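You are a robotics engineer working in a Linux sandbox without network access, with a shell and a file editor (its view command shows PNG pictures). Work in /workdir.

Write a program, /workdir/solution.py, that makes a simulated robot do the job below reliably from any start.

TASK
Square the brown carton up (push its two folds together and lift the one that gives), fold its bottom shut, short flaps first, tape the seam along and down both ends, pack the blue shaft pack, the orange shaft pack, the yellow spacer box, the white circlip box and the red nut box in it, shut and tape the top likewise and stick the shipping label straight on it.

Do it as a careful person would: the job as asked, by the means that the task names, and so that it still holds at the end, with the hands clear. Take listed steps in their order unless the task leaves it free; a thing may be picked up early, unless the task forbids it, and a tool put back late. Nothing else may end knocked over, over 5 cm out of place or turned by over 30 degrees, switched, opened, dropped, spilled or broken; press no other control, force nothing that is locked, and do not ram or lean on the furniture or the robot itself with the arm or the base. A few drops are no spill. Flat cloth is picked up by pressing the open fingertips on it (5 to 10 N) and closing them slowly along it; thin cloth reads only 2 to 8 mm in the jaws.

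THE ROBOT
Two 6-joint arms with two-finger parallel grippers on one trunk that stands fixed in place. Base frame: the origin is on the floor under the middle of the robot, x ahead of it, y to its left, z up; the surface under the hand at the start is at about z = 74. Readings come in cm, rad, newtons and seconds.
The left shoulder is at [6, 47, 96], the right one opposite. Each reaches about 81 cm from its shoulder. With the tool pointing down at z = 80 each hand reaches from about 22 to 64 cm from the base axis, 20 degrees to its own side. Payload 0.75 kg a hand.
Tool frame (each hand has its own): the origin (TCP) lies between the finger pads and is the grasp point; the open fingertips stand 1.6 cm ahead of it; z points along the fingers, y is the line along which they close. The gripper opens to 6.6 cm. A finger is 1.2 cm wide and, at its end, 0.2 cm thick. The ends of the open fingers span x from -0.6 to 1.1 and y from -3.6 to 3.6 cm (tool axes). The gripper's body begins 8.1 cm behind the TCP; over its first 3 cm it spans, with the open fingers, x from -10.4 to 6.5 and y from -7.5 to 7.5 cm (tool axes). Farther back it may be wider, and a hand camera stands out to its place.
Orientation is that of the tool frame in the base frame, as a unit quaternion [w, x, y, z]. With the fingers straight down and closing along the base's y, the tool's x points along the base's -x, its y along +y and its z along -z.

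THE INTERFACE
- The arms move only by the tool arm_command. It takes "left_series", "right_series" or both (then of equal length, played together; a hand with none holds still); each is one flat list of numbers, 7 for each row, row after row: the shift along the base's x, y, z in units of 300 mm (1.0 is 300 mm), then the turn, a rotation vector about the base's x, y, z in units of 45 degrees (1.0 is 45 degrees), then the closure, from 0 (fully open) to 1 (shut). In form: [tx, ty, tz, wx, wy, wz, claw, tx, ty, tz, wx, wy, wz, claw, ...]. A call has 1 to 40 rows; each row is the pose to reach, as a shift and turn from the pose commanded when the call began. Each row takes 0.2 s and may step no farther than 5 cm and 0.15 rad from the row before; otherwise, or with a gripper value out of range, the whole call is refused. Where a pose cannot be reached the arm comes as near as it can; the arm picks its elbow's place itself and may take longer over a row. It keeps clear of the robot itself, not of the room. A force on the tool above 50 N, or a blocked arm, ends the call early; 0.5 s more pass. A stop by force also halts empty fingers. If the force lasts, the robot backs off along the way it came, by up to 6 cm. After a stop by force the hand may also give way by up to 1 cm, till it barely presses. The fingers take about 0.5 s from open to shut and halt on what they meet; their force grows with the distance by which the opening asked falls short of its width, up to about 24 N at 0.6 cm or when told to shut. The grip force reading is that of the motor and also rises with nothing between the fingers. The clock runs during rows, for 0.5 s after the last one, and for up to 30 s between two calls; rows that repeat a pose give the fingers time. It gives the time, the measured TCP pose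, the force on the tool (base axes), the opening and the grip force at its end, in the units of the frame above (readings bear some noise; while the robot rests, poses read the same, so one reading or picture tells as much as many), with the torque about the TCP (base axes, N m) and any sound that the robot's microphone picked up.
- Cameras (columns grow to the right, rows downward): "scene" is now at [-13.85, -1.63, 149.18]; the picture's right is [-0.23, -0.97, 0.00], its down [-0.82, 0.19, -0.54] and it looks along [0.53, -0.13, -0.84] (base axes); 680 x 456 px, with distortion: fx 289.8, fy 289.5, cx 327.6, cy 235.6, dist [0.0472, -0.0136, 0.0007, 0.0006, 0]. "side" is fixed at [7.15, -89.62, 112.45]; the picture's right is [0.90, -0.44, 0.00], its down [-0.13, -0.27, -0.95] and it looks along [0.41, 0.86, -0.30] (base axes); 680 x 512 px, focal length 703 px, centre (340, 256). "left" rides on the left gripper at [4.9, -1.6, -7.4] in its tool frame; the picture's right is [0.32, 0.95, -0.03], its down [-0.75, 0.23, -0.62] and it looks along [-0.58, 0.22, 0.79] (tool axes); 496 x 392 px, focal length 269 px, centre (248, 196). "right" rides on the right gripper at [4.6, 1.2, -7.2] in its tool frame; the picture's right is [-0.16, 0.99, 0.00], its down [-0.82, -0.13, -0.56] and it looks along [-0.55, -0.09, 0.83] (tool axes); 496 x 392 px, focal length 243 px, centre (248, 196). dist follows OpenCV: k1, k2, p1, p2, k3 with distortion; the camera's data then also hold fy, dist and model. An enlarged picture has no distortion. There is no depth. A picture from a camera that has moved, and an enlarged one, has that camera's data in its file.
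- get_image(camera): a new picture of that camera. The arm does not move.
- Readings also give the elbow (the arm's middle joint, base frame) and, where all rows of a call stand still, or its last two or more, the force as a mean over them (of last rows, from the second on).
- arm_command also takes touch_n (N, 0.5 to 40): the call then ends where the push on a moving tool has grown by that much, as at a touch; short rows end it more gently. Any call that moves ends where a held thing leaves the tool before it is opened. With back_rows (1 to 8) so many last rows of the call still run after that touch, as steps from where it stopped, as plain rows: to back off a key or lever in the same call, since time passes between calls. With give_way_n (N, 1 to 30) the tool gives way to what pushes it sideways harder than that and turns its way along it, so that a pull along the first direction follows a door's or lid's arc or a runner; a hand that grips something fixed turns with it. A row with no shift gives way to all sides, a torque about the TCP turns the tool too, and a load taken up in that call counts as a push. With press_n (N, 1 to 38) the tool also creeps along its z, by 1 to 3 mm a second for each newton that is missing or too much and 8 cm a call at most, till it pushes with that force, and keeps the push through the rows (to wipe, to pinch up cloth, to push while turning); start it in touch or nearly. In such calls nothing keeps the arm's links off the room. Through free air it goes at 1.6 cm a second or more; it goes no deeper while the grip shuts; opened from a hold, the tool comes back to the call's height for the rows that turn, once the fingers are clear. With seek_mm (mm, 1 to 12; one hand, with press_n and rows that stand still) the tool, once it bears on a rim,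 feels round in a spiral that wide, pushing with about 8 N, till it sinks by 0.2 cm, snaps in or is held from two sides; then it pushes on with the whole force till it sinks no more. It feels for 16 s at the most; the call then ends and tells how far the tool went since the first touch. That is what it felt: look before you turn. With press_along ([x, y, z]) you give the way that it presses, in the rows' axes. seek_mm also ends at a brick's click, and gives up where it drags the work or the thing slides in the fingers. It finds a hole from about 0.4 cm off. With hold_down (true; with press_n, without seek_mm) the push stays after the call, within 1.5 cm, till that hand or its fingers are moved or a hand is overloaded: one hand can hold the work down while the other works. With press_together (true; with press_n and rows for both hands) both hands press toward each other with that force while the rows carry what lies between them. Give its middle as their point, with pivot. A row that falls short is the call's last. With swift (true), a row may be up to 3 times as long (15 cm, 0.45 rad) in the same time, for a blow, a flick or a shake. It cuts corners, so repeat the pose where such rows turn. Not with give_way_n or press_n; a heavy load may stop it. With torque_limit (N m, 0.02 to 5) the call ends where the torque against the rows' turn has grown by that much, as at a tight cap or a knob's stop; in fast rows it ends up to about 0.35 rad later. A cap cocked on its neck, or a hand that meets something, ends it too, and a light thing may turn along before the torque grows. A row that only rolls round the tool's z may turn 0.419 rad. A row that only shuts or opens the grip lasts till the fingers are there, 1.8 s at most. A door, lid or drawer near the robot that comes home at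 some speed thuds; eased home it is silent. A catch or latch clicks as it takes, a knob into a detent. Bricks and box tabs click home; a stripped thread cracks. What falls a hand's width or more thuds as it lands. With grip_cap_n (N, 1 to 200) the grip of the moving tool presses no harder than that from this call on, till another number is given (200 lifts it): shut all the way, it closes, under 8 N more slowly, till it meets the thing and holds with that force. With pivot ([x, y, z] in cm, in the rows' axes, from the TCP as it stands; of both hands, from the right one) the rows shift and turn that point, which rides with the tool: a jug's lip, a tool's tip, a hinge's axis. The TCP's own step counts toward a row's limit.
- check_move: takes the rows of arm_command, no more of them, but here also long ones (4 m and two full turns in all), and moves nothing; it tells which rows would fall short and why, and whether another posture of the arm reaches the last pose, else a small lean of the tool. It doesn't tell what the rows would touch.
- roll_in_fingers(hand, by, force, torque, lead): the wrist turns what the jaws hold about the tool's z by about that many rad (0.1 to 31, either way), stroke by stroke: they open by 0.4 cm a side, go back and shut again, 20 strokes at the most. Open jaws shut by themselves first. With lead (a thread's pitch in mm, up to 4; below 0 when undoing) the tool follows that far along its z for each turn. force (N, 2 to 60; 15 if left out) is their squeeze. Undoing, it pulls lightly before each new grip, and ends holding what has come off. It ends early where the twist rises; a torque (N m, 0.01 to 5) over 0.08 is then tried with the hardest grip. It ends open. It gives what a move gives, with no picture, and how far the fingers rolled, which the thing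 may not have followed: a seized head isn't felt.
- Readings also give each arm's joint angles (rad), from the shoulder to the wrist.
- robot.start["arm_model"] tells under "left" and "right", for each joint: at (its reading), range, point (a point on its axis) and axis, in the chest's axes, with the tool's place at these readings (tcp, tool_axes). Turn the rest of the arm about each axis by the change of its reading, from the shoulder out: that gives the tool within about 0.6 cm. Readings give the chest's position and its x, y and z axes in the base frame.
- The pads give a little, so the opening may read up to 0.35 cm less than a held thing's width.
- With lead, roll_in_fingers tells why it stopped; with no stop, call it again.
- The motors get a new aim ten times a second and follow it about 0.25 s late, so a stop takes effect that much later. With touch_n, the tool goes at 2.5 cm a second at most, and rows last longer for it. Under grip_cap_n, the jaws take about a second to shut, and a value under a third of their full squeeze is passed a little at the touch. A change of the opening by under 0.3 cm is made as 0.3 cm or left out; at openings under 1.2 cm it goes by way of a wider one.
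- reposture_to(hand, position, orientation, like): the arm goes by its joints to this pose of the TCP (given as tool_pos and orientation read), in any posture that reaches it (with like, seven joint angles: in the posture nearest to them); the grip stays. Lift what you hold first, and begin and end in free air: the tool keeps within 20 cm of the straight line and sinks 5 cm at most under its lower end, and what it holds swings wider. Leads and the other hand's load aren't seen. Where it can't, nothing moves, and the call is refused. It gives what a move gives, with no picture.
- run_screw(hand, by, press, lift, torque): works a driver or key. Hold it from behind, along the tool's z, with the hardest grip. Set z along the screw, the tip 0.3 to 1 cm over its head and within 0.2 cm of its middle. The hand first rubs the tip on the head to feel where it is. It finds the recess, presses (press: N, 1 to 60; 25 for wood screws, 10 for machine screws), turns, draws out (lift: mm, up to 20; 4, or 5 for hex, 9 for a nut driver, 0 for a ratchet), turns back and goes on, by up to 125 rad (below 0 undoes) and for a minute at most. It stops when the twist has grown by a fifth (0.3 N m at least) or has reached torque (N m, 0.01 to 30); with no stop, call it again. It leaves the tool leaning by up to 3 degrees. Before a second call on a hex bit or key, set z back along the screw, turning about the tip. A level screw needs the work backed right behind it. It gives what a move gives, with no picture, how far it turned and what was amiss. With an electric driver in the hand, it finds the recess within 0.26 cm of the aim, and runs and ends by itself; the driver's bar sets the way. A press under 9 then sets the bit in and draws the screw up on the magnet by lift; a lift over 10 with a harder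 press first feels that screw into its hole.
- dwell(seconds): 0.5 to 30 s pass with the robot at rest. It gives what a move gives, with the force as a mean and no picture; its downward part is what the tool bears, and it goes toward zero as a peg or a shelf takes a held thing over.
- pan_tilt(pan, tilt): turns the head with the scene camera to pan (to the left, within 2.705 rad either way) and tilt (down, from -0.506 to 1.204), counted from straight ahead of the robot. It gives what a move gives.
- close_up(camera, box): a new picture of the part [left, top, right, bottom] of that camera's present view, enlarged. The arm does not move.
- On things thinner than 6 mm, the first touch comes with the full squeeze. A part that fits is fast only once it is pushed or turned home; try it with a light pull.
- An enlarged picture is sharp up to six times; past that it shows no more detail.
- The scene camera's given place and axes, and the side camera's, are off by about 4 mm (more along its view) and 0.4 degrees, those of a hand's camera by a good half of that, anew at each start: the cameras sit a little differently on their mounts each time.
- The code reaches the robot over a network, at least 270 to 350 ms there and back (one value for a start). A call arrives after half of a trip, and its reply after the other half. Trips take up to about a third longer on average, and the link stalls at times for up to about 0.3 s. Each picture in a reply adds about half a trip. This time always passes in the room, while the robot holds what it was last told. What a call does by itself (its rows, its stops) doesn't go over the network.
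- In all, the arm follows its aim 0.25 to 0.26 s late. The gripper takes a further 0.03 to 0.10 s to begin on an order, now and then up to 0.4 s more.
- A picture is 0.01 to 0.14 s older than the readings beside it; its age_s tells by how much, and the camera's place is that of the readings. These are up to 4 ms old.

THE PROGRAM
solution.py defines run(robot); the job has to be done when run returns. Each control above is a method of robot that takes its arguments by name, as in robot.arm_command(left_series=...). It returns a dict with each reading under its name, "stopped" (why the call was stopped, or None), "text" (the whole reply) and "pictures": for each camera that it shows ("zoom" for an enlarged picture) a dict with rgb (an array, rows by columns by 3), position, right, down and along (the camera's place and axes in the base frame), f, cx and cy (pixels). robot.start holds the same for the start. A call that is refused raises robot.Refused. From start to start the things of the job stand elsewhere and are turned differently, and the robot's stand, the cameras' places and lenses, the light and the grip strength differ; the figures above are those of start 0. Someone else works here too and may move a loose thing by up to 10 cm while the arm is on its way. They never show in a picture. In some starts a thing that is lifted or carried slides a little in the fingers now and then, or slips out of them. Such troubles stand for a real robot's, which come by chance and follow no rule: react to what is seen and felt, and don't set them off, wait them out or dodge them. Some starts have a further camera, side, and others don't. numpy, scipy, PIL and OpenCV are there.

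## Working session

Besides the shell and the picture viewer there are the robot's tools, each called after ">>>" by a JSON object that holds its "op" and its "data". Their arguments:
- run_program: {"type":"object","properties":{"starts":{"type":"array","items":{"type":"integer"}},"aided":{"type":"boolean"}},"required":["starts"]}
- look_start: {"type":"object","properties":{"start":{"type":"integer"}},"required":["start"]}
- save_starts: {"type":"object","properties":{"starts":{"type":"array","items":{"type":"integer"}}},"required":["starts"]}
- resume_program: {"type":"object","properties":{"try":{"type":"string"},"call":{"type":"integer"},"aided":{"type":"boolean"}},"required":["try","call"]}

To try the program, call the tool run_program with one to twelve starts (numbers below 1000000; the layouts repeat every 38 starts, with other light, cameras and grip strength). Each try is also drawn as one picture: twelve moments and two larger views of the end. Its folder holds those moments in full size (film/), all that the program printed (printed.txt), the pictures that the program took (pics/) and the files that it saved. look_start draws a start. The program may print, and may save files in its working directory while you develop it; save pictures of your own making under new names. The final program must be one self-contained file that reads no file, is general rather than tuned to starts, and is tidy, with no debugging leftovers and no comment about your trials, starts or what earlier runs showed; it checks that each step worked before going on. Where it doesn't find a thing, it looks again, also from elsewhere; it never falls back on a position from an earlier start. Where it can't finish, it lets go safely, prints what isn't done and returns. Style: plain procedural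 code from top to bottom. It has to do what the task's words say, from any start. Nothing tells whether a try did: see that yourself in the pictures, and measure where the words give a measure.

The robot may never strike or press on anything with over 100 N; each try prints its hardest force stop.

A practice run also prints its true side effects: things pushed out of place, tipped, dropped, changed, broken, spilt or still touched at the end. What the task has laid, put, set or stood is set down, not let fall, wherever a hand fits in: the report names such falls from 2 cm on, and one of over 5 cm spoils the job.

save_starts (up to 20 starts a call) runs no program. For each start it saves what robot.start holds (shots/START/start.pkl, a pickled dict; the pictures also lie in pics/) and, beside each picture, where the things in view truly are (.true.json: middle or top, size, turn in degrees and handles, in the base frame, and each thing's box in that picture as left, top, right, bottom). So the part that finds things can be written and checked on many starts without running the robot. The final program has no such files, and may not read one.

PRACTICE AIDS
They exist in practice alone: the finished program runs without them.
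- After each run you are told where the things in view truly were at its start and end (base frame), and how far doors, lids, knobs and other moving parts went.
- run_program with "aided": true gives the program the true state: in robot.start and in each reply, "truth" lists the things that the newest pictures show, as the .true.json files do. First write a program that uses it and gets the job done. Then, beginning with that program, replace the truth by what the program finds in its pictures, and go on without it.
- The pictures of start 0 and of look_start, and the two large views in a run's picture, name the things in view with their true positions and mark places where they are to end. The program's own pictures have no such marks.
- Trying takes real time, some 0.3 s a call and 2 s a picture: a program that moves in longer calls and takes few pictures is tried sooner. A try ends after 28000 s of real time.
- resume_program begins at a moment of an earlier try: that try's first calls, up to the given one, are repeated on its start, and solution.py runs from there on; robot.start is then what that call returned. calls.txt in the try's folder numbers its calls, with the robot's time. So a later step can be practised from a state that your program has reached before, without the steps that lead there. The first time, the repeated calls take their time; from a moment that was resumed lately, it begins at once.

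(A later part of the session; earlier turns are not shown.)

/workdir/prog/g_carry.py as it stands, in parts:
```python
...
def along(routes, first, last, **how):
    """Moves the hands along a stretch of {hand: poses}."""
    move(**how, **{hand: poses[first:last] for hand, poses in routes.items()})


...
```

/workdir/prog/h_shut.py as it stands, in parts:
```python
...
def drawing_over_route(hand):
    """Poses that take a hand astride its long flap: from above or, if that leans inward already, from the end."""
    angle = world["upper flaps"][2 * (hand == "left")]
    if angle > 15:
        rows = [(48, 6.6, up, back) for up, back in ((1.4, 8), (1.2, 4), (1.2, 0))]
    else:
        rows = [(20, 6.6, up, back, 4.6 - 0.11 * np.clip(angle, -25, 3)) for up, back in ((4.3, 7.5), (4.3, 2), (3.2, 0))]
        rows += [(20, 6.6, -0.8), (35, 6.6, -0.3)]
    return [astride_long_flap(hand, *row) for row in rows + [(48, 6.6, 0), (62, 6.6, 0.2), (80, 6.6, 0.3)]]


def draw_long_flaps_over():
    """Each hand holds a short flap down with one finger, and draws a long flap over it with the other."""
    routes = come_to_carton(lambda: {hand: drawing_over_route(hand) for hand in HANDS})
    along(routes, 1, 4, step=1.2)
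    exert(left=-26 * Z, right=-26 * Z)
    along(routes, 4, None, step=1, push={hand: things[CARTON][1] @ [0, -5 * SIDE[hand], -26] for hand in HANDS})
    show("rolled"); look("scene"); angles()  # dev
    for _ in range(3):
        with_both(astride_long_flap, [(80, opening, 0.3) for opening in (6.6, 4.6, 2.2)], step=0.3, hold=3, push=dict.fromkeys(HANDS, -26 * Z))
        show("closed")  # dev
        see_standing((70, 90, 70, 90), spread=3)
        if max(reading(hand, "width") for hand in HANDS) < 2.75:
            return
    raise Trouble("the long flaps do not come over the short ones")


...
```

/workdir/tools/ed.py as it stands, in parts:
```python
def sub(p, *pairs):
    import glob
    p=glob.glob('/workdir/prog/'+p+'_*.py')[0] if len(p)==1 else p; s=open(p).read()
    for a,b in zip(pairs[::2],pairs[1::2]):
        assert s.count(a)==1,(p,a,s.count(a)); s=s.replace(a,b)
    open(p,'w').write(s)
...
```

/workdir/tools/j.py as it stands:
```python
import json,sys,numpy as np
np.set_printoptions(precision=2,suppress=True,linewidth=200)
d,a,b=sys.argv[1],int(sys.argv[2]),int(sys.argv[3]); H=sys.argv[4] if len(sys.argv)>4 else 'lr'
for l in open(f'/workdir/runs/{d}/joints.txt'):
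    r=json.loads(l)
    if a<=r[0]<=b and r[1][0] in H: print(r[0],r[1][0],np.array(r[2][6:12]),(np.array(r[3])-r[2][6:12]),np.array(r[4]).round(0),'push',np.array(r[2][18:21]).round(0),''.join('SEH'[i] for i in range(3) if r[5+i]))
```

```bash
cd /workdir && cat runs/122_start65/log.txt | cut -c1-220
```

```text
253 ex l inner [ 9.11 -4.13  0.13] outer [  8.39 -10.3    1.8 ] dq [0.02 0.01 0.03] F [-0.73 -5.46 26.2 ] T [ 0.82  0.4  -0.77] w 6.43
253 ex r inner [ 9.4  -2.81  0.09] outer [ 8.46 -8.96  1.63] dq [ 0.01 -0.   -0.05] F [-0.93 -8.56 30.  ] T [ 0.59  0.28 -0.76] w 6.41
254  carton (30.90 -21.70 86.90) -52.00 90  {backwall:92.5 leftB:100.7 leftwall:87.5 rightB:102.1 rightwall:87.5}
255 35 l inner [ 9.23 -3.18  0.31] outer [ 7.68 -8.81  3.17] dq [ 0.02 -0.    0.07] F [-5.86  2.53 14.8 ] T [-0.34  0.36 -1.16] w 6.5
255 35 r inner [ 9.17 -3.27  0.38] outer [ 7.52 -8.9   3.3 ] dq [ 0.01 -0.01 -0.06] F [ 4.55 10.71 17.2 ] T [ 0.5   0.42 -0.93] w 6.55
256  carton (30.30 -22.10 86.90) -53.00 90  {leftB:97.8 rightB:98.3}
257 42 l inner [ 9.34 -3.15  0.43] outer [ 7.4  -8.31  3.93] dq [ 0.02 -0.01  0.06] F [-4.05  4.43 15.8 ] T [-0.02  0.46 -1.19] w 6.53
257 42 r inner [ 9.07 -3.62  0.46] outer [ 7.18 -8.87  3.89] dq [ 0.01 -0.01 -0.08] F [ 4.73 10.95 15.2 ] T [ 0.31  0.34 -1.17] w 6.55
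258  carton (30.10 -22.20 86.90) -54.00 90  {backB:6.2 frontB:6.3 leftB:96.3 rightB:96.8}
259 48 l inner [ 9.47 -3.11  0.49] outer [ 7.34 -7.9   4.29] dq [ 0.04 -0.01  0.07] F [-2.68  2.76 12.3 ] T [-0.19  0.21 -1.25] w 6.48
259 48 r inner [ 9.02 -3.8   0.43] outer [ 6.89 -8.58  4.35] dq [ 0.01 -0.01 -0.08] F [-0.34  2.88 12.6 ] T [ 0.58  0.37 -1.25] w 6.53
260  carton (30.00 -22.20 86.90) -55.00 90  {backB:9.7 frontB:11.2 leftB:95.9 rightB:95.8}
261 55 l inner [ 9.52 -3.18  0.42] outer [ 7.16 -7.5   4.61] dq [ 0.02 -0.01  0.1 ] F [-1.24 -0.32 13.7 ] T [ 0.45  0.62 -1.55] w 6.46
261 55 r inner [ 9.07 -3.86  0.48] outer [ 6.67 -8.04  4.88] dq [-0.   -0.01 -0.07] F [-7.23 -7.45  8.6 ] T [ 0.4  -0.02 -1.13] w 6.53
262  carton (30.00 -22.20 86.90) -56.00 90  {backB:14.2 backwall:88.4 frontB:16.6 leftB:95.2 leftwall:91.6 rightB:95.3 rightwall:91.6}
263 62 l inner [ 9.57 -3.31  0.47] outer [ 7.   -7.04  5.09] dq [ 0.03 -0.01  0.1 ] F [ 1.8 -1.1 15.1] T [ 0.73  0.7  -1.55] w 6.46
263 62 r inner [ 9.1  -3.8   0.44] outer [ 6.53 -7.37  5.16] dq [-0.01 -0.01 -0.09] F [-4.21 -7.09 15.4 ] T [ 0.64  0.57 -1.38] w 6.46
264  carton (30.10 -22.10 86.90) -56.00 90  {backB:20.7 backwall:88.2 frontB:22.1 leftB:94.5 leftwall:91.8 rightB:95.0 rightwall:91.8}
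265 71 l inner [ 9.61 -3.16  0.37] outer [ 6.81 -5.74  5.49] dq [ 0.03 -0.01  0.05] F [12.87 -4.18 20.  ] T [ 0.73  0.51 -1.02] w 6.38
265 71 r inner [ 9.19 -3.49  0.38] outer [ 6.43 -6.    5.53] dq [-0.01  0.   -0.07] F [ -5.07 -10.07  19.1 ] T [ 0.87  0.54 -1.04] w 6.36
266  carton (30.10 -22.10 86.90) -56.00 90  {backB:31.2 backwall:88.2 frontB:32.6 leftB:94.0 leftwall:91.8 rightB:94.4 rightwall:91.8}
267 80 l inner [ 9.55 -3.02  0.22] outer [ 6.59 -4.44  5.66] dq [ 0.05 -0.    0.01] F [18.09 -7.72 24.7 ] T [ 1.29  0.44 -0.56] w 6.36
267 80 r inner [ 9.22 -3.14  0.28] outer [ 6.28 -4.48  5.74] dq [-0.01 -0.   -0.04] F [ -3.56 -12.22  20.3 ] T [ 0.89  0.3  -0.55] w 6.34
268  carton (30.20 -22.10 86.90) -56.00 90  {backB:41.0 backwall:88.2 frontB:42.5 leftB:94.5 leftwall:91.8 rightB:94.6 rightwall:91.8}
268 CKPT end t 585.80 cpu 0.74
```

```bash
cd /workdir && cat > /tmp/e.py <<'EOF'
exec(open('/workdir/tools/ed.py').read())
sub('h', "rows + [(48, 6.6, 0), (62, 6.6, 0.2), (80, 6.6, 0.3)]", "rows + [(48, 6.6, 0, 0, 3.7), (62, 6.6, 0.2, 0, 3.6), (80, 6.6, 0.3)]")
sub('h', "along(routes, 4, None, step=1, push=", "along(routes, 4, None, step=1, swing=3.5, push=")
EOF
python3 /tmp/e.py; grep -n "TROUBLE\|RETRY\|OFF POSTURE\|RECOVERY" runs/120_start5[2-8]/log.txt | cut -c1-260; cat prog/i_take.py
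```

```text
runs/120_start52/log.txt:202:385 TROUBLE the blue shaft pack is too heavy at this reach (pack:2642 put_in:2603 take:1842 lift:1835)
runs/120_start52/log.txt:252:460 TROUBLE the orange shaft pack is too heavy at this reach (pack:2642 put_in:2603 take:1842 lift:1835)
runs/120_start52/log.txt:291:524 OFF POSTURE left [ 0.47  0.3   2.3  -0.99 -0.02  1.  ] [ 0.47  0.29  2.29 -2.02 -0.04  2.03]
runs/120_start52/log.txt:296:528 TROUBLE stopped in row 4 (left hand): the arm was blocked; the commanded pose is now the measured one (pack:2642 put_in:2615 travel:591 travel_to_posture:583 follow:378 go_on_after:407)
runs/120_start55/log.txt:285:544 TROUBLE the orange shaft pack is too heavy at this reach (pack:2642 put_in:2603 take:1842 lift:1835)
runs/120_start58/log.txt:215:419 TROUBLE stopped in row 7 (right hand): the arm was blocked; the commanded pose is now the measured one (pack:2642 put_in:2605 travel:591 travel_to_posture:583 follow:378 go_on_after:407)
runs/120_start58/log.txt:275:507 TROUBLE stopped in row 17 (left hand): the held thing left the tool; the commanded pose is now the measured one (pack:2643 bring_nearer:2564 cleared_drawing_plan:2381 clear_boxes:2537 move_aside:2517 put_down:1892 travel:591 tr
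runs/120_start58/log.txt:345:611 TROUBLE stopped in row 7 (left hand): the held thing left the tool; the commanded pose is now the measured one (pack:2642 put_in:2605 travel:591 travel_to_posture:583 follow:378 go_on_after:407)
# ------------------------------------------------------------------ taking things and setting them down

GUN_GRIP, GUN_ROLLER, GUN_HANDLE = np.array([-3.3, -1.7, -1.4]), np.array([14.5, -5.15, 0.0]), 2.4
GUN_SLANT = 38   # leaning so, the fingers lie along enough of the handle to hold it against the roller's push
GUN_SLANTS, GUN_SWIVELS = range(GUN_SLANT, -15, -6), (0, 7, -7)
LIKELY_WEIGHTS = {**dict.fromkeys(PACKS, 5.5), **dict(zip(BOXES, (3.0, 1.6, 3.0))), GUN: 3.5, LABEL: 0.0}


def check_unmoved(hand, name):
    """Looks at a thing from the hand that is about to take it. Where two sightings differ by little, their mean is taken."""
    before, view = things[name][0], look(hand)
    if not (confirmed(name, view) or confirmed(name, look_closely(corners_of(*things[name]), 5))):
        spotted(name, view, 0.8)
        raise Trouble(f"the {name} was moved")
    middle, axes, half = things[name]
    if length(middle - before) < 0.9:
        note_place(name, ((middle + before) / 2, axes, half))


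def come_around(hand, name, route):
    """Takes a hand through the first two poses of route() to a thing, and watches on the way that this stays where it is."""
    travel(hand, route())
    for last in (False, True):
        check_unmoved(hand, name)
        move(**{hand: route()[1:2]})
        as_seen = things[name]
        if last or confirmed(name, look(hand)):
            return note_place(name, as_seen)
        note("NEAR", name)  # dev
        move(**{hand: route()[:1]})


def gripped(hand, name):
    width = GUN_HANDLE if name == GUN else 2 * things[name][2][1]
    return -1.0 < reading(hand, "width") - width < 1.4


def balls_of(blocks):
    """Rows of x, y, z and radius of balls that fill the blocks."""
    return np.array([[*(middle + way * axes[:, 0]), length(half[1:])] for middle, axes, half in blocks
                     for way in np.linspace(-1, 1, int(half[0] / half[1]) + 1) * (half[0] - half[1])])


def note_grip(hand, name, frame):
    """Notes that a hand holds a thing whose middle and axes are now as the frame gives them."""
    (tip, fingers), (middle, axes) = pose_now(hand), frame[:2]
    balls = balls_of(gun_blocks(middle, axes) if name == GUN else [(middle, axes, things[name][2])])
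    balls[:, :3] = (balls[:, :3] - tip) @ fingers
    arms[hand].update({"holds": name, "grip": ((tip - middle) @ axes, axes.T @ fingers), "load": balls, "weight": world["weights"][name],
                       "weight point": (middle - tip) @ fingers, "working point": (middle + axes @ GUN_ROLLER * (name == GUN) - tip) @ fingers})
    solids.pop(name, None)


def squeeze(hand, name):
    """Shuts the jaws as hard as a thing needs it. The grip for a heavy box would dent a light one."""
    set_jaws(0, [hand], float(np.clip(3.3 * world["weights"][name], 8, 17)) if name in BOXES else 20 if name in PACKS else 200)


def close_on(hand, name):
    """Shuts the jaws on a thing, which squares itself up between them."""
    if held_up_by(hand) > 0.8:
        raise Trouble(f"the fingers do not get round the {name}")
    squeeze(hand, name)
    show("grip " + name, [hand])  # dev
    if not gripped(hand, name):
        raise Trouble(f"the {name} is not in the jaws")
    (tip, fingers), (middle, axes, _) = pose_now(hand), things[name]
    squared = matrix_of(np.cross(axes[:, 1], fingers[:, 1]) * np.sign(axes[:, 1] @ fingers[:, 1])) @ axes
    offset = (tip - middle) @ axes * [1, 0, 1] + GUN_GRIP * Y * (name == GUN)
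    note_grip(hand, name, (tip - squared @ offset, squared))
    things[name], arms[hand]["first grip"] = lying_under(name, carried_frame(hand)), arms[hand]["grip"]


def reach_round(hand, name, route):
    """Brings the open jaws round a thing. route() gives the poses that lead there, from where the thing was last seen."""
    come_around(hand, name, lambda: route() + [(route()[-1][0] + 5 * Z, *route()[-1][1:])])
    move(step=0.7, hold=1, **{hand: route()[2:]})


def rise(hand, up):
    """Raises a hand slowly and gives the height at which it comes to rest."""
    move(step=0.5, hold=2, **{hand: [shifted(hand, up * Z)]})
    return reading(hand, "tool_pos")[2]


def weigh(hand, name, sag):
    """Notes a box as heavier, and grips it harder, if the hand has come to rest lower with it than without it."""
    levers = point_rates(hand, arms[hand]["joints"][None], np.zeros(3))[1][0, 2]
    give = (levers ** 2 * (1 + LOAD_FRICTION) / JOINT_STIFFNESS).sum() / 100
    arms[hand]["weight"] = world["weights"][name] = arms[hand]["weight"] + np.clip(0.75 * sag / give, 0, 0.75 * LIKELY_WEIGHTS[name])
    note("weighed", name, sag / give, world["weights"][name])  # dev
    squeeze(hand, name)


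def take(hand, name, route):
    """Grips a thing and lifts it."""
    def lift(up):
        height = rise(hand, up)
        show("trial" if up == 2 else "lifted", [hand])  # dev
        if held_up_by(hand) < -1.2:
            spare = strength_to_spare(hand, *pose_now(hand), arms[hand]["weight"])
            world["weights"][name] += 0.8 + np.clip(spare / 7, 0, 0.8 if name in PACKS else 2)
            move(step=0.5, **{hand: [on_table]})
            raise Trouble(f"the {name} is too heavy at this reach")
        return height

    reach_round(hand, name, route)
    heights_when_empty = [rise(hand, up) for up in (2, -2) if name in BOXES]
    close_on(hand, name)
    on_table = pose_sent(hand)
    height = lift(2)
    if name in BOXES:
        weigh(hand, name, heights_when_empty[0] - height)
    lift(8 if name == GUN else 3)
    if not gripped(hand, name):
        raise Trouble(f"the {name} has slipped out")


def holding_at(hand, frame):
    """The pose that brings what a hand holds to this middle and these axes."""
    return in_frame(frame, *arms[hand]["grip"], arms[hand]["opening"])


def carried_frame(hand):
    (tip, fingers), (offset, grip) = pose_now(hand), arms[hand]["grip"]
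    return tip - fingers @ grip.T @ offset, fingers @ grip.T


def lying_under(name, frame):
    """A thing as it would lie on the table right under this middle and these axes."""
    return frame[0] * FLAT + things[name][0][2] * Z, turn(Z, yaw_of(frame[1][:, 0])), things[name][2]


def see_in_hand(hand):
    """Corrects the noted grip by a picture, since a thing may slide or swing between the pads."""
    name, (middle, axes), grip = arms[hand]["holds"], carried_frame(hand), arms[hand]["grip"][0]
    if not gripped(hand, name):
        raise Trouble(f"the {name} has slipped out")

    def block(numbers):
        turned = axes @ matrix_of(np.radians(numbers[3:]))
        return middle + axes @ (grip + numbers[:3]) - turned @ grip, turned, things[name][2]

    def shape(numbers):
        return looks_of(name, block(numbers))[0]

    guesses = [np.array([0, 0, 0, 0, swing, 0]) for swing in (0, 6, -6, 12, -12, 18, -18, 25, -25, 33, -33)]
    view = look_closely(np.vstack(shape(guesses[0])), 5)
    hidden = hidden_part(view, as_parts(solids[CARTON]) if middle[2] < things[CARTON][0][2] + 5 else ())
    numbers, agreement, seen = best_fit(view, name.split()[0], hidden, shape, guesses, [0.5, 0.1, 0.4, 2, 8, 4 if name == GUN else 0.5])
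    dev_view("held", view, parts=shape(numbers)); note("in hand", name, numbers, agreement, seen, dev_off(name, block(numbers)))  # dev
    if agreement > 0.65 and seen > 0.25:
        note_grip(hand, name, block(numbers))


def put_down(hand, block):
    """Sets what a hand holds on the table, to lie like this block. The table rights a gun that has tilted in the jaws."""
    if arms[hand]["holds"] == GUN:
        arms[hand]["grip"] = arms[hand]["first grip"]
    route = [holding_at(hand, (block[0] + up * Z, block[1])) for up in (10 if arms[hand]["holds"] == GUN else 5, 3, 0)]
    travel(hand, route)
    move(step=1, **{hand: route[1:2]})
    move(step=0.5, hold=1, **{hand: route[2:]})
    leave(hand, block)


def leave(hand, block):
    note_place(arms[hand]["holds"], block)
    release(hand, FULL_OPENING)
    withdraw(hand, 7)


def release(hand, opening):
    let_go_of_load(hand)
    move(hold=1, **{hand: [pose_sent(hand)]})
    set_jaws(opening, [hand])
```

```bash
cd /workdir && cat prog/l_pack.py
```

```text
# ------------------------------------------------------------------ packing

FLOOR = BOARD / 2 - HINGE_HEIGHTS[1]
# Where things go in the carton, as u, w and the height that they rest on: the packs side by side, the boxes in a row on them.
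PACK_SLOTS = [(0, across, FLOOR) for across in (2.5, -2.5)]
BOX_SLOTS = [(way, 0, FLOOR + 2.8) for way in (8.8, -8.2, 0.3)]
BOX_CORNER = np.array([28.0, 32.0])   # boxes that are in the way go as near to here as they can
# Ways to take a pack or box, the easiest first: from which end, and how far the hand leans along it and across it.
MOVING_GRIPS = sorted(itertools.product((0, 180), range(-32, 57, 8), (0, 7, -7, 13, -13, 20, -20, 26, -26)),
                      key=lambda grip: abs(grip[1]) + 3 * abs(grip[2]))
LIFTING_GRIPS = [grip for grip in MOVING_GRIPS if grip[1] <= 32]
DRAWING_GRIPS = sorted(itertools.product((0, 180), range(-12, 49, 12), (0, 9, -9, 18, -18, 25, -25, 31, -31, 34, -34)),
                       key=lambda grip: abs(grip[1] - 13) + 3 * abs(grip[2]))


def splay_flaps():
    """Bends the upper flaps outward to give a hand room between them."""
    see_standing()
    bend_flaps_outward(X, -Y)
    for hand in HANDS:
        park(hand)
    see_standing(SPREAD, (SPREAD[0], *OPEN[1:]))
    if max(world["upper flaps"][::2]) > -4:
        raise Trouble("the flaps do not stay apart")


@functools.cache
def leaning_fingers(end, slant, sideways):
    return turn(Z, end) @ turn(X, sideways) @ tool(lean(X, slant), x=-X)


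def around(block, end, slant, sideways, back=0.0, offset=0.0, play=1.8):
    """A pose with a finger on each side of a pack or box. The hand leans by slant along it and by sideways across it."""
    half = block[2]
    opening = min(2 * half[1] + play, FULL_OPENING)
    fingers = leaning_fingers(end, slant, sideways)
    lowest = 0.55 + (opening / 2 - 0.6) * abs(cos_sin(sideways)[1]) + 0.6 * abs(cos_sin(slant)[1])
    depth = 0.4 + min(half[2] - lowest, 0.8)
    return in_frame(block, [offset, 0, 0.4] - (depth / fingers[2, 2] + back) * fingers[:, 2], fingers, opening)


def route_around(block, grip, offset=0.0):
    return [around(block, *grip, back, offset, play) for back, play in ((10, 1.8), (3.5, 1.8), (0, 1.8), (0, 0.8))]


def weight_to_allow(name):
    """A box may weigh nearly as much as a pack."""
    return max(world["weights"][name], 4.3)


def likely_grips(hand, name, block, grips, offset, weight, margin=0.08, least=0.0):
    """Those of the grips that a hand has the reach, the strength and the room for."""
    fingers = block[1] @ np.array([leaning_fingers(*grip) for grip in grips])
    tips = block[0] + offset * block[1][:, 0] + 0.4 * Z - fingers[:, :, 2] / fingers[:, 2:, 2] / 2
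    joints = postures_for(hand, tips, fingers)
    fit = (joint_margin(joints).max(1) > margin) & (strength_to_spare(hand, tips, fingers, weight) > 0.3)
    if fit.any():
        fit[fit] = clearance(hand, joints[fit, 0], 2 * block[2][1] + 1, (name, "table", *HANDS)) > least
    return list(itertools.compress(grips, fit))


def room_to_grip(hand, name, block, grip):
    """How much room a hand has to take a pack or box that lies like this block."""
    return room_along(hand, route_around(block, grip) + [around((block[0] + 5 * Z, *block[1:]), *grip)], (name, "table", *HANDS))


def route_into(hand, name, slot, slant, pitch, carried_at, opening):
    """Poses that lower a thing, whose middle is at carried_at in the tool's axes, into a slot. The hand leans to the carton's middle."""
    inward, half = SIDE[hand] * X, things[name][2]
    fingers = turn(X, 4.6 * slot[1]) @ tool(lean(inward, slant), x=-inward)
    return [on_carton(slot + (half[2] + 0.3 + 0.1 * abs(slot[1]) + up) * Z - fingers @ carried_at, fingers, opening)
            for up in (15 - slot[2] + half[0] * abs(cos_sin(pitch)[1]), 2, 0)]


def room_to_lower(hand, name, slot, slant, pitch):
    return room_along(hand, route_into(hand, name, slot, slant, pitch, -0.8 * Z, 2 * things[name][2][1] + 1), ("table", *HANDS))


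def packing_plan(name, block, slots, reserve=0.0):
    """The best hand, grip, slot and slant in the carton for a thing that lies like this block, or None."""
    @functools.cache
    def room_at_table(hand, grip):
        return room_to_grip(hand, name, block, grip)

    def awkwardness(hand, grip, slot, slant):
        roll = 4.6 * slot[1] * SIDE[hand] - grip[2]
        return abs(grip[1]) + 3 * abs(grip[2]) + abs(roll) + 5 * abs(slant - grip[1]) + 40 * slots.index(slot) * (name in BOXES)

    grips, room_in_carton = upright(LIFTING_GRIPS, 13 if name in PACKS else 7), functools.cache(room_to_lower)
    plans = sorted(((hand, grip, slot, grip[1] + pitch) for hand in HANDS
                    for grip in likely_grips(hand, name, block, grips, 0, weight_to_allow(name) + 0.4 * reserve)
                    for slot in slots for pitch in (0, 4, -8, 8, -16)), key=lambda plan: awkwardness(*plan))
    for least, least_inside in ((1.0, 0.3), (0.2 + 0.7 * reserve, 0.35 * reserve - 0.1), (0.2 + 0.7 * reserve, 1.45 * reserve - 1.2)):
        for hand, grip, slot, slant in plans:
            if room_at_table(hand, grip) > least and room_in_carton(hand, name, slot, slant, slant - grip[1]) > least_inside:
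                return hand, grip, slot, slant
    return None


def clear_of_carton(block):
    return gap_to(outline_of(block), [things[CARTON]]).min() > 1.2


def can_be_packed(name, block, slots, reserve):
    """Whether a thing that lies like this block could be packed. A carton that was taken aside counts as brought back."""
    if not stands_at(world["taping place"]):
        return packing_plan(name, block, slots, reserve)
    with carton_imagined(world["packing place"], world["upper flaps"], SHUT):
        return clear_of_carton(block) and packing_plan(name, block, slots, reserve)


def drawn(block, offset, swing, pull, lift=0.0):
    """Where a pack that is held at an offset from its middle lies, when it is swung round its other end, pulled and lifted."""
    (middle, axes, half), end = block, np.sign(offset)
    turned = axes @ turn(Z, swing) @ turn(Y, -end * np.degrees(lift / (2 * half[0])))
    return middle + end * ((half[0] + pull) * turned[:, 0] - half[0] * axes[:, 0]), turned, half


def stages_of(name, draws):
    """How a pack lies before and after each stroke (swing, pull) of the draws (hand, offset, strokes)."""
    stages = [things[name]]
    for _, offset, strokes in draws:
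        for stroke in strokes:
            stages.append(drawn(stages[-1], offset, *stroke))
    return stages


def drawing_route(name, draw, grip):
    """Poses that take a pack near one end, draw it over the table and leave it. In leaning fingers it stands on an edge, and rolls off it."""
    offset, stages, tilt = draw[1], stages_of(name, [draw]), leaning_fingers(*grip)[1, 2]
    middle, axes, half = stages[-1]
    before_rolling = (middle - 3.5 * tilt * abs(tilt) * axes[:, 1] + (0.2 + 3.5 * tilt ** 2) * Z, axes, half)
    return (route_around(stages[0], grip, offset) + [around(drawn(block, offset, 0, 0, 1.3), *grip, 0, offset, 0.8) for block in stages]
            + [around(before_rolling, *grip, back, offset, 0.8) for back in (0, 0.3, 6)])


def trips(before, after, offset):
    """Whether the end of a pack that lies on the table would be pushed against the mat's edge."""
    gaps = [gap_to(middle - np.sign(offset) * half[0] * axes[:, 0], [world["mat"]]) for middle, axes, half in (before, after)]
    return gaps[0] > -2 and gaps[1] < min(gaps[0], 2)


def upright(grips, most):
    """Those of the grips that lean across the thing by no more than this."""
    return [grip for grip in grips if abs(grip[2]) <= most]


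def search_draws(name, slots, careful, least):
    """Searches for draws that bring a pack to where it can be lifted. Gives them and the grip for the first, or None.

    A careful plan leans the hand little, and leaves its later draws a reserve, as a pack does not end just where it is drawn to.
    """
    def gaps(block):
        return gaps_to(outline_of(block), all_but(name)).min(1)

    def offer(effort, block, grips, draws):
        way_to_go = min(length((block[0] - shoulder(hand)) * FLAT) for hand in HANDS)
        if grips:
            heapq.heappush(queue, (effort + way_to_go, draws, effort, block, grips))

    def offer_new_draws(effort, block, draws):
        for hand, share in itertools.product(HANDS, (0.88, -0.88, 0.6, -0.6) if name in PACKS else (0.6, -0.6)):
            offer(effort + 18 - 12 * abs(share), block, upright(DRAWING_GRIPS, 25 if careful else 90), draws + [(hand, share * block[2][0], ())])

    @functools.cache
    def best_grip(draw):
        return most_room(draw[0], first_grips[draw], lambda *grip: drawing_route(name, draw, grip), (name, "table", *HANDS), 0.3)

    first_gaps, first_grips, queue, seen = gaps(things[name]) - 0.4, {}, [], set()
    offer_new_draws(0, things[name], [])
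    while queue and len(seen) < 12000:
        _, draws, effort, block, grips = heapq.heappop(queue)
        hand, offset, strokes = draws[-1]
        state = (hand, offset, not strokes, *np.round(block[0] / 2), round(yaw_of(block[1][:, 0]) / 8))
        if state in seen or (gaps(block) < np.minimum(1.6 if draws[1:] and careful else 0.8, first_gaps)).any():
            continue
        if draws[1:] and best_grip(draws[0])[0] < least:
            continue
        seen.add(state)
        grips = likely_grips(hand, name, block, grips, offset, 0, 0.14 if draws[1:] and careful else 0.04, 0 if draws[1:] else least + 0.4)
        if not grips:
            continue
        first_grips.setdefault(draws[0], grips)
        for swing, pull in ((8, 0), (-8, 0), (0, 3), (0, -3)):
            after = drawn(block, offset, swing, pull)
            if gap_to(after[0], [world["table top"]]) < -5 and (pull >= 0 or not trips(block, after, offset)):
                offer(effort + 1 + 2 * (pull < 0), after, upright(grips, 90 if pull >= 0 else 18 if careful else 25),
                      draws[:-1] + [(hand, offset, (*strokes, (swing, pull)))])
        if strokes:
            offer_new_draws(effort + abs(grips[0][2]) / 6, block, draws)
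            if can_be_packed(name, block, slots, 1.0) and best_grip(draws[0])[0] > least:
                note("search", len(seen), len(draws))  # dev
                return draws, best_grip(draws[0])[1]
    note("search", len(seen), "failed")  # dev
    return None


def drawing_plan(name, slots, careful):
    return search_draws(name, slots, careful, -0.4) or (None if careful else search_draws(name, slots, careful, -1.0))


def plan_without_boxes(name, slots, careful):
    boxes = {box: solids.pop(box) for box in BOXES if box in solids}
    plan = drawing_plan(name, slots, careful)
    solids.update(boxes)
    return plan


def cleared_drawing_plan(name, slots, careful):
    """Moves the boxes off the way that a thing is best drawn along, and gives the plan for drawing it."""
    plan = plan_without_boxes(name, slots, careful)
    for margin in (3, 9) if plan else ():
        clear_boxes([(middle, axes, half + margin) for middle, axes, half in stages_of(name, plan[0])], 1)
        if among_boxes := drawing_plan(name, slots, careful):
            return among_boxes
    return None


def draw_nearer(name, draws, grip):
    """A pack is too heavy to lift at arm's length, so it is first drawn nearer by one end."""
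    hand = draws[0][0]
    note("draw", name, hand, draws[0][1], "".join({8: "L", -8: "R", 3: "p", -3: "X"}[sum(s)] for s in draws[0][2]), grip)  # dev
    park(OTHER[hand])
    come_around(hand, name, lambda: drawing_route(name, draws[0], grip))
    route = drawing_route(name, draws[0], grip)
    move(step=0.9, hold=1, **{hand: route[2:4]})
    squeeze(hand, name)
    show("end grip", [hand])  # dev
    if not gripped(hand, name):
        raise Trouble(f"the {name} is not in the jaws")
    move(step=0.4, hold=1, push={hand: world["weights"][name] / 2 * Z}, **{hand: [(*route[4][:2], 0)]})
    move(step=0.8, swing=3, **{hand: [(*pose[:2], 0) for pose in route[5:-3]]})
    show("drawn", [hand])  # dev
    move(step=0.4, push={hand: 0 * Z}, **{hand: [(*route[-3][:2], 0)]})
    move(hold=3, **{hand: [(*route[-2][:2], 5.5)]})
    move(**{hand: [(*route[-1][:2], 5.5)]})
    note_place(name, stages_of(name, draws[:1])[-1])
    note("expected", things[name][0], yaw_of(things[name][1][:, 0]))  # dev
    if not confirmed(name, look(hand)):
        park(hand)
        find(name)


def raking_route(name, side, share, yaw, angle, beyond):
    """Poses that hook the shut fingers over a thing's top edge on one side, and draw it back, though not against the mat's edge."""
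    (middle, axes, half), away = things[name], heading(yaw)
    fingers, spot = tool(lean(away, angle), x=-Z), half * share * heading(side + 90)
    tip = spot + half * (heading(side) + Z) + beyond * (away - 0.33 * Z) - 0.6 * fingers[:, 0]
    pull = np.clip(abs(gap_to(middle + axes @ (spot - half * heading(side)), [world["mat"]])), 1.5, 4)
    return [in_frame(things[name], tip - back * away + up * Z, fingers, 0) for back, up in ((4, 7), (0, 2), (0, 0), (pull, 0), (pull, 5))]


def raking_plan(name):
    """The hand, and the numbers for the raking route, with which a thing is raked onto free table; or None."""
    middle, axes, half = things[name]
    spots = list(itertools.product((90, 270), (0.8, -0.8, 0.92, -0.92))) * (name in PACKS) + [(side, 0) for side in (0, 90, 180, 270)]
    for beyond, angle, swivel, hand, (side, share) in itertools.product((1, 0.6), (54, 61, 48), (0, 8, -8, 16, -16), HANDS, spots):
        yaw = swivel + yaw_of((middle - shoulder(hand)) @ axes + half * share * heading(side + 90))
        route = raking_route(name, side, share, yaw, angle, beyond)
        raked_part = (route[3][0] * FLAT + middle * Z - 3 * axes @ heading(yaw), axes, np.minimum(half, 4))
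        if heading(yaw) @ heading(side) > 0.75 and gap_to_others(name, raked_part) > 0.3 and room_along(hand, route, (name, "table", *HANDS)) > -0.3:
            return hand, (side, share, yaw, angle, beyond)
    return None


def rake_nearer(name):
    """What lies too far off to be gripped is raked a little nearer."""
    plan = raking_plan(name)
    note("rake", name, plan)  # dev
    if not plan:
        raise Trouble(f"the {name} is out of reach")
    hand, way = plan
    park(OTHER[hand])
    come_around(hand, name, lambda: raking_route(name, *way))
    route = raking_route(name, *way)
    move(step=0.5, **{hand: route[2:3]})
    exert(**{hand: -10 * Z})
    move(step=0.3, **{hand: route[3:4]})
    exert(**{hand: 0 * Z})
    move(**{hand: route[4:]})
    park(hand)
    find(name)


def moving_plan(name, suits):
    """The hand, grip and block with which a box gets to a free spot that suits(block), near to the left arm, or None."""
    def with_fingers(block):
        return (*block[:2], block[2] + 1.6 * Y)

    def awkwardness(hand, grip):
        lack = -min(strength_to_spare(hand, *around(things[name], *grip)[:2], weight_to_allow(name) + 1.5), 0)
        return abs(grip[1]) + 3 * abs(grip[2]) + 3 * min(lack, 15)

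    middle, _, half = things[name]
    others = [with_fingers(things[box]) for box in BOXES if box != name and box in solids]
    spots = np.array(sorted(itertools.product(range(22, 60), range(-10, 51), [middle[2]]), key=lambda spot: length(spot[:2] - BOX_CORNER)))
    spots = spots[(gap_to(spots, [world["table top"]]) < -3.2) & (gap_to(spots, all_but(name)) > 4.5)]
    rooms = {hand: {grip: room_to_grip(hand, name, things[name], grip) for grip in sorted(MOVING_GRIPS, key=functools.partial(awkwardness, hand))}
             for hand in HANDS}
    for least, hand in itertools.product((0.5, 0, -0.4, -0.7, -1), HANDS):
        grips = {}
        for grip in (grip for grip, room in rooms[hand].items() if room > least):
            grips.setdefault((*grip[:2], 0), grip)
        for spot, yaw in itertools.product(spots if grips else (), (90, -90, 60, -120, 120, -60, 0, 180)):
            goal = (spot, turn(Z, yaw), half)
            if gap_to(outline_of(goal), others).min() > 1 and gap_to_others(name, with_fingers(goal)) > 1 and suits(goal):
                for squared in likely_grips(hand, name, goal, list(grips), 0, 0):
                    if room_to_grip(hand, name, goal, squared) > 0.7:
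                        return hand, grips[squared], goal
    return None


def shifting_plan(name, hand, grip):
    """The shortest free shift of a box to where the hand need not lean across it, or None."""
    block, squared = things[name], (*grip[:2], 0)
    least_gaps = np.minimum(gaps_to(outline_of(block), all_but(name)).min(1) - 0.3, 0.8)
    least_room = min(room_to_grip(hand, name, block, grip) - 0.3, 0.3)
    for far, yaw in itertools.product(range(2, 21), range(0, 360, 15)):
        stages = [(block[0] + way * heading(yaw), *block[1:]) for way in np.linspace(1, far, far // 2 + 1)]
        if (gap_to(stages[-1][0], [world["table top"]]) < -4 and likely_grips(hand, name, stages[-1], [squared], 0, world["weights"][name])
                and (gaps_to([outline_of(stage) for stage in stages], all_but(name)).min(1) > least_gaps).all()
                and room_to_grip(hand, name, stages[-1], squared) > 0.9
                and all(room_to_grip(hand, name, stage, grip) > least_room for stage in stages)):
            return far * heading(yaw)
    return None


def shift_box(name, hand, grip, shift):
    """Shifts a box just above the table, so that it cannot fall."""
    reach_round(hand, name, lambda: route_around(things[name], grip))
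    close_on(hand, name)
    move(step=0.6, **{hand: [shifted(hand, way) for way in (0.5 * Z, shift + 0.5 * Z, shift)]})
    show("shifted", [hand])  # dev
    leave(hand, (things[name][0] + shift, *things[name][1:]))
    park(hand)
    if not confirmed(name, look_closely(corners_of(*things[name]), 5)):
        raise Trouble(f"the {name} has not come along")


def move_aside(name, hand, grip, goal):
    """Carries a box to the goal. From fingers that lean across it, it drops easily; these only shift it to where it can be gripped squarely."""
    note("aside", name, hand, grip, things[name][0], goal[0], yaw_of(goal[1][:, 0]))  # dev
    if abs(grip[2]) > 7 and (shift := shifting_plan(name, hand, grip)) is not None:
        note("SHIFT", shift)  # dev
        shift_box(name, hand, grip, shift)
        grip = (*grip[:2], 0)
    if abs(grip[2]) > 7: note("NOSHIFT")  # dev
    take(hand, name, lambda: route_around(things[name], grip))
    put_down(hand, goal)
    park(hand)


def well_placed(name, zones, margin, block):
    """Whether a box would be out of the zones, and could be taken while the carton stands open at the packing place."""
    if gap_to(outline_of(block), zones).min() < margin:
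        return False
    with carton_imagined(world["packing place"], SPREAD, SHUT):
        return any(room_to_grip("left", name, block, grip) > 0.8 for grip in likely_grips("left", name, block, MOVING_GRIPS, 0, 0))


def clear_boxes(zones, rounds):
    """Moves the boxes out of the zones. From the second round on, all are moved closer together to make room."""
    boxes = sorted((name for name in BOXES if name in solids), key=lambda name: length(find(name)[0][:2] - BOX_CORNER))
    for k, name in enumerate(boxes * rounds):
        misplaced = [box for box in boxes if not well_placed(box, zones, 0, things[box])]
        if name in misplaced or (misplaced and k >= len(boxes)):
            plan = moving_plan(name, functools.partial(well_placed, name, zones, 0.7))
            if plan and (name in misplaced or length(plan[2][0] - things[name][0]) > 1.2):
                move_aside(name, *plan)


def make_room():
    """Moves the boxes away from where the carton is going to be handled."""
    middle, axes, half = find(CARTON)
    needed = [(middle - 24 * axes[:, 0], axes, np.array([4.0, 3.0, 9.0])), (middle - 22 * axes[:, 0], axes, np.array([3.5, 13.5, 9.0])),
              (*standing_frame(*world["packing place"]), CARTON_HALF + [2, 2, 20])]
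    clear_boxes(needed, 3)
    if any(gap_to(outline_of(things[name]), needed).min() < -1 for name in BOXES):
        raise Trouble("a box is in the carton's way")


def shift_carton(place):
    note("CARTON", place)  # dev
    carry_by_flaps(place)
    for hand in HANDS:
        park(hand)


def bring_nearer(name, slots):
    """Takes one step toward having a thing where it can be packed. If the carton is in the way, it is taken aside meanwhile."""
    aside = stands_at(world["taping place"])
    if aside and can_be_packed(name, things[name], slots, 0.3):
        return shift_carton(world["packing place"])
    if name in BOXES and (detour := moving_plan(name, lambda block: can_be_packed(name, block, slots, 0))):
        return move_aside(name, *detour)
    if drawing := cleared_drawing_plan(name, slots, True):
        return draw_nearer(name, *drawing)
    with carton_imagined(world["taping place"], world["upper flaps"], SHUT):
        more_room_aside = not aside and clear_of_carton(things[name]) and plan_without_boxes(name, slots, True)
    if more_room_aside:
        return shift_carton(world["taping place"])
    if drawing := cleared_drawing_plan(name, slots, False):
        return draw_nearer(name, *drawing)
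    return rake_nearer(name)


def slipped_in(name, slots):
    """Looks whether a thing that has left the fingers over the carton lies in it. If so, it is noted as packed."""
    (middle, axes, half), carton = things[name], things[CARTON]
    if gap_to(middle, [carton]) > 0:
        return False
    slot = min(slots, key=lambda slot: length(carton[0] + carton[1] @ slot - middle))
    start = middle * FLAT + (carton[0][2] + slot[2] + half[2]) * Z
    for hand in HANDS:
        if view := peek(hand, start):
            _, agreement, seen = best_fit(view, name.split()[0], hidden_part(view), lambda n: as_parts([(start + n[:3], axes @ turn(Z, n[3]), half)]),
                                          [[0, 0, 0, yaw] for yaw in (0, 15, -15)], [1.5, 1.5, 0.3, 10], 0.4)
            dev_view("slipped", view); note("slipped in", name, agreement, seen)  # dev
            park(hand)
            if agreement > 0.55 and seen > 0.3:
                world["packed"][name] = slot
                del solids[name]
                return True
    return False


def put_in(name, slots, hand, grip, slot, slant):
    """Carries a thing into its slot. If it swings in the jaws on the way, it goes to the free slot where it comes down flattest."""
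    def route():
        return route_into(hand, name, slot, slant, slant - held_at, arms[hand]["weight point"], 0)

    ways_in = [way for way in itertools.product(slots, range(-32, 49, 4)) if room_to_lower(hand, name, *way, 0) > 0.2] + [(slot, slant)]
    held_at = grip[1]
    park(OTHER[hand])
    take(hand, name, lambda: route_around(things[name], grip))
    try:
        travel(hand, route())
    except Trouble:
        if name in PACKS and gripped(hand, name):   # the arm could not raise it
            world["weights"][name] += 0.8
        raise
    see_in_hand(hand)
    held_at = np.degrees(np.arctan2(*-arms[hand]["grip"][1][2, ::2]))
    if abs(held_at - grip[1]) > 12:
        slot, slant = min(ways_in, key=lambda way: abs(way[1] - held_at))
        note("SWUNG", held_at, slot, slant)  # dev
        travel(hand, route())
    see_standing()
    above, nearly, down = route()
    move(step=1, hold=1, **{hand: [above, nearly]})
    move(step=0.4, hold=1, **{hand: [down]})
    show("down", [hand]); dev_inside(hand)  # dev
    if held_up_by(hand) > (1.4 if name in PACKS else 0.9) or not gripped(hand, name):
        raise Trouble(f"the {name} does not get down into the carton")
    width, from_neighbour = float(reading(hand, "width")), 0.18 * slot[1] * things[CARTON][1][:, 1]
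    release(hand, min(width + 0.4, FULL_OPENING))
    world["packed"][name] = slot
    move(step=0.15, hold=1, **{hand: [shifted(hand, from_neighbour, min(width + 1.2, FULL_OPENING))]})
    move(step=1.2, **{hand: [(*above[:2], arms[hand]["opening"])]})
    dev_inside(hand)  # dev
    park(hand)


def pack(name):
    """Puts a pack or box into the carton, after bringing it to where a hand can lift it."""
    slots = [slot for slot in (PACK_SLOTS if name in PACKS else BOX_SLOTS) if slot not in world["packed"].values()]
    see_standing()
    if name in world["packed"] or slipped_in(name, slots):
        return None
    find(name)
    for _ in range(12):
        if plan := packing_plan(name, things[name], slots):
            note("plan", name, plan)  # dev
            return put_in(name, slots, *plan)
        bring_nearer(name, slots)
    raise Trouble(f"no hand can bring the {name} to the carton")
```

```bash
cd /workdir && sed -n 205,222p runs/120_start58/log.txt | cut -c1-200; python3 tools/j.py 120_start58 416 421 r; sed -n 282,300p runs/120_start52/log.txt | cut -c1-200; python3 tools/j.py 120_start52 520 530 l
```

```text
404 drawn r p [ 48.34 -19.92  75.9 ] dp [-0.21  0.08 -0.19] dR [ 0.  -0.3  0.9] F [12.1  6.1 -9.4] w 2.96
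407 expected [ 56.38 -27.85  75.06] -44.12
408 spotted blue shaft pack right 1.00 0.76 [ 56.89 -27.29  75.06] -40.70 err [ 0.31  0.03 -0.27] 2.30
408 plan blue shaft pack (right (0 8 13) (0 -2.50 -4.50) 8)
411 spotted blue shaft pack right 1.00 0.87 [ 56.86 -27.44  75.06] -42.40 err [ 0.28 -0.12 -0.27] 0.60
413 spotted blue shaft pack right 1.00 0.85 [ 56.84 -27.45  75.06] -42.40 err [ 0.27 -0.13 -0.27] 0.60
415 grip blue shaft pack r p [ 57.15 -27.41  74.59] dp [ 0.05 -0.11  0.  ] dR [-0.3 -0.1  0.5] F [-9.7 -3.9  5.3] w 3.16
416 trial r p [ 56.91 -27.47  76.24] dp [-0.19 -0.17 -0.34] dR [-0.4  0.6 -0. ] F [  1.5   0.3 -14.7] w 2.96
417 lifted r p [ 56.97 -27.44  79.21] dp [-0.13 -0.14 -0.37] dR [-0.4  0.7 -0.2] F [ -1.6   0.4 -14. ] w 2.96
418 ! (stopped in row 7 (right hand): the arm was blocked; the commanded pose is now the measured one)
419 TROUBLE stopped in row 7 (right hand): the arm was blocked; the commanded pose is now the measured one (pack:2642 put_in:2605 travel:591 travel_to_posture:583 follow:378 go_on_after:407)
419 CKPT trouble t 963.10 cpu 61.24
436 carton fit [ 35.81  -0.18 -91.94  88.85 -15.   -14.78  -7.76 -14.86] 1.00 1.00
436  carton (44.30 -1.00 79.10) -92.00 90  {}
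437 spotted blue shaft pack scene 1.00 0.79 [ 56.83 -27.21  75.06] -41.70 err [ 0.36 -0.19 -0.27] 0.30
437 search 5 1
438 spotted yellow spacer box scene 1.00 1.00 [42.24 37.94 75.44] -41.70 err [-0.34 -0.04  0.02] 0.30
439 spotted white circlip box scene 1.00 1.00 [28.9  32.16 75.45] -89.20 err [-0.38 -0.22  0.02] 0.80
416 r [ 0.36  0.74  1.43 -0.02  0.71  1.16] [-0.    0.01 -0.   -0.    0.01  0.  ] [  2.   0. -15.] push [0. 0. 0.] EH
417 r [ 0.36  0.68  1.42 -0.02  0.77  1.15] [-0.    0.01 -0.01 -0.    0.01  0.  ] [ -2.   0. -14.] push [0. 0. 0.] EH
418 r [0.4  0.58 1.19 0.02 1.12 0.74] [-0.01  0.11  0.07 -0.01 -0.11  0.12] [ 4.  2. -4.] push [0. 0. 0.] SEH
421 r [0.39 0.68 1.27 0.01 1.01 0.87] [ 0.    0.    0.   -0.   -0.01  0.01] [ 3.  2. -5.] push [0. 0. 0.] H
511 carton fit [ 35.96   0.15 -92.16  89.49 -15.   -15.14  -7.52 -15.09] 1.00 1.00
511  carton (44.20 -0.40 78.40) -92.00 90  {}
512 spotted yellow spacer box scene 1.00 1.00 [42.29 28.58 75.02] -27.70 err [ 0.02  0.1  -0.15] 0.30
512 plan yellow spacer box (left (0 32 0) (8.80 0 -1.70) 32)
515 spotted yellow spacer box left 1.00 0.96 [42.44 28.45 75.02] -27.80 err [ 0.17 -0.02 -0.15] 0.20
517 spotted yellow spacer box left 0.93 0.86 [42.44 28.23 75.02] -27.70 err [ 0.17 -0.25 -0.15] 0.30
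521 grip yellow spacer box l p [43.28 28.06 74.29] dp [ 0.25 -0.11  0.06] dR [-0.1 -0.3 -0. ] F [-5.9  3.4  4.8] w 5.14
522 trial l p [42.83 28.35 75.81] dp [-0.2   0.18 -0.42] dR [0.5 0.5 0. ] F [  7.8  -4.1 -14. ] w 5.14
522 weighed yellow spacer box 1.76 4.32
524 OFF POSTURE left [ 0.47  0.3   2.3  -0.99 -0.02  1.  ] [ 0.47  0.29  2.29 -2.02 -0.04  2.03]
524 lifted l p [42.67 28.46 78.74] dp [-0.36  0.29 -0.48] dR [0.9 0.4 0. ] F [  9.   -3.7 -10.1] w 5.14
526 in hand yellow spacer box [ -0.01  -0.09   0.02   1.13 -18.6   -0.01] 0.99 0.67 (off [ 0.01 -0.16 -0.09])
526 SWUNG 13.74 (0.30 0 -1.70) 12
527 ! (stopped in row 4 (left hand): the arm was blocked; the commanded pose is now the measured one)
528 TROUBLE stopped in row 4 (left hand): the arm was blocked; the commanded pose is now the measured one (pack:2642 put_in:2615 travel:591 travel_to_posture:583 follow:378 go_on_after:407)
528 CKPT trouble t 1162.60 cpu 74.28
546 carton fit [ 35.97   0.14 -92.17  89.48 -15.   -15.12  -7.45 -15.08] 1.00 1.00
546  carton (44.20 -0.40 78.40) -92.00 90  {}
547 spotted yellow spacer box scene 1.00 1.00 [42.43 28.65 75.03] -27.20 err [-0.05  0.07 -0.14] -0.20
520 l [ 0.47  0.46  2.29 -0.05 -0.18  0.07] [-0.    0.   -0.    0.    0.01  0.  ] [-7.  4.  6.] push [0. 0. 0.] E
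521 l [ 0.47  0.46  2.29 -0.05 -0.18  0.07] [-0.    0.   -0.01  0.   -0.   -0.  ] [-6.  3.  5.] push [0. 0. 0.] E
522 l [ 0.47  0.39  2.29 -0.09 -0.12  0.11] [-0.    0.01  0.    0.03  0.   -0.03] [  8.  -4. -14.] push [0. 0. 0.] EH
523 l [ 0.47  0.39  2.29 -0.09 -0.12  0.11] [-0.    0.    0.    0.01  0.01 -0.01] [  9.  -4. -11.] push [0. 0. 0.] EH
524 l [ 0.47  0.29  2.29 -2.02 -0.04  2.03] [ 0.    0.01  0.01  1.03  0.01 -1.03] [  9.  -4. -10.] push [0. 0. 0.] EH
525 l [ 0.99  0.74  0.87 -2.79 -1.13  2.46] [ 0.    0.01 -0.   -0.01 -0.    0.  ] [-13.  19.  -9.] push [0. 0. 0.] EH
527 l [ 0.97  0.67  0.88 -3.01 -1.45  2.52] [-0.01  0.07  0.02  0.01  0.01 -0.  ] [ 5. -7. -1.] push [0. 0. 0.] SEH
530 l [ 0.97  0.74  0.9  -3.01 -1.43  2.52] [0. 0. 0. 0. 0. 0.] [-5.  6. -7.] push [0. 0. 0.] H
```

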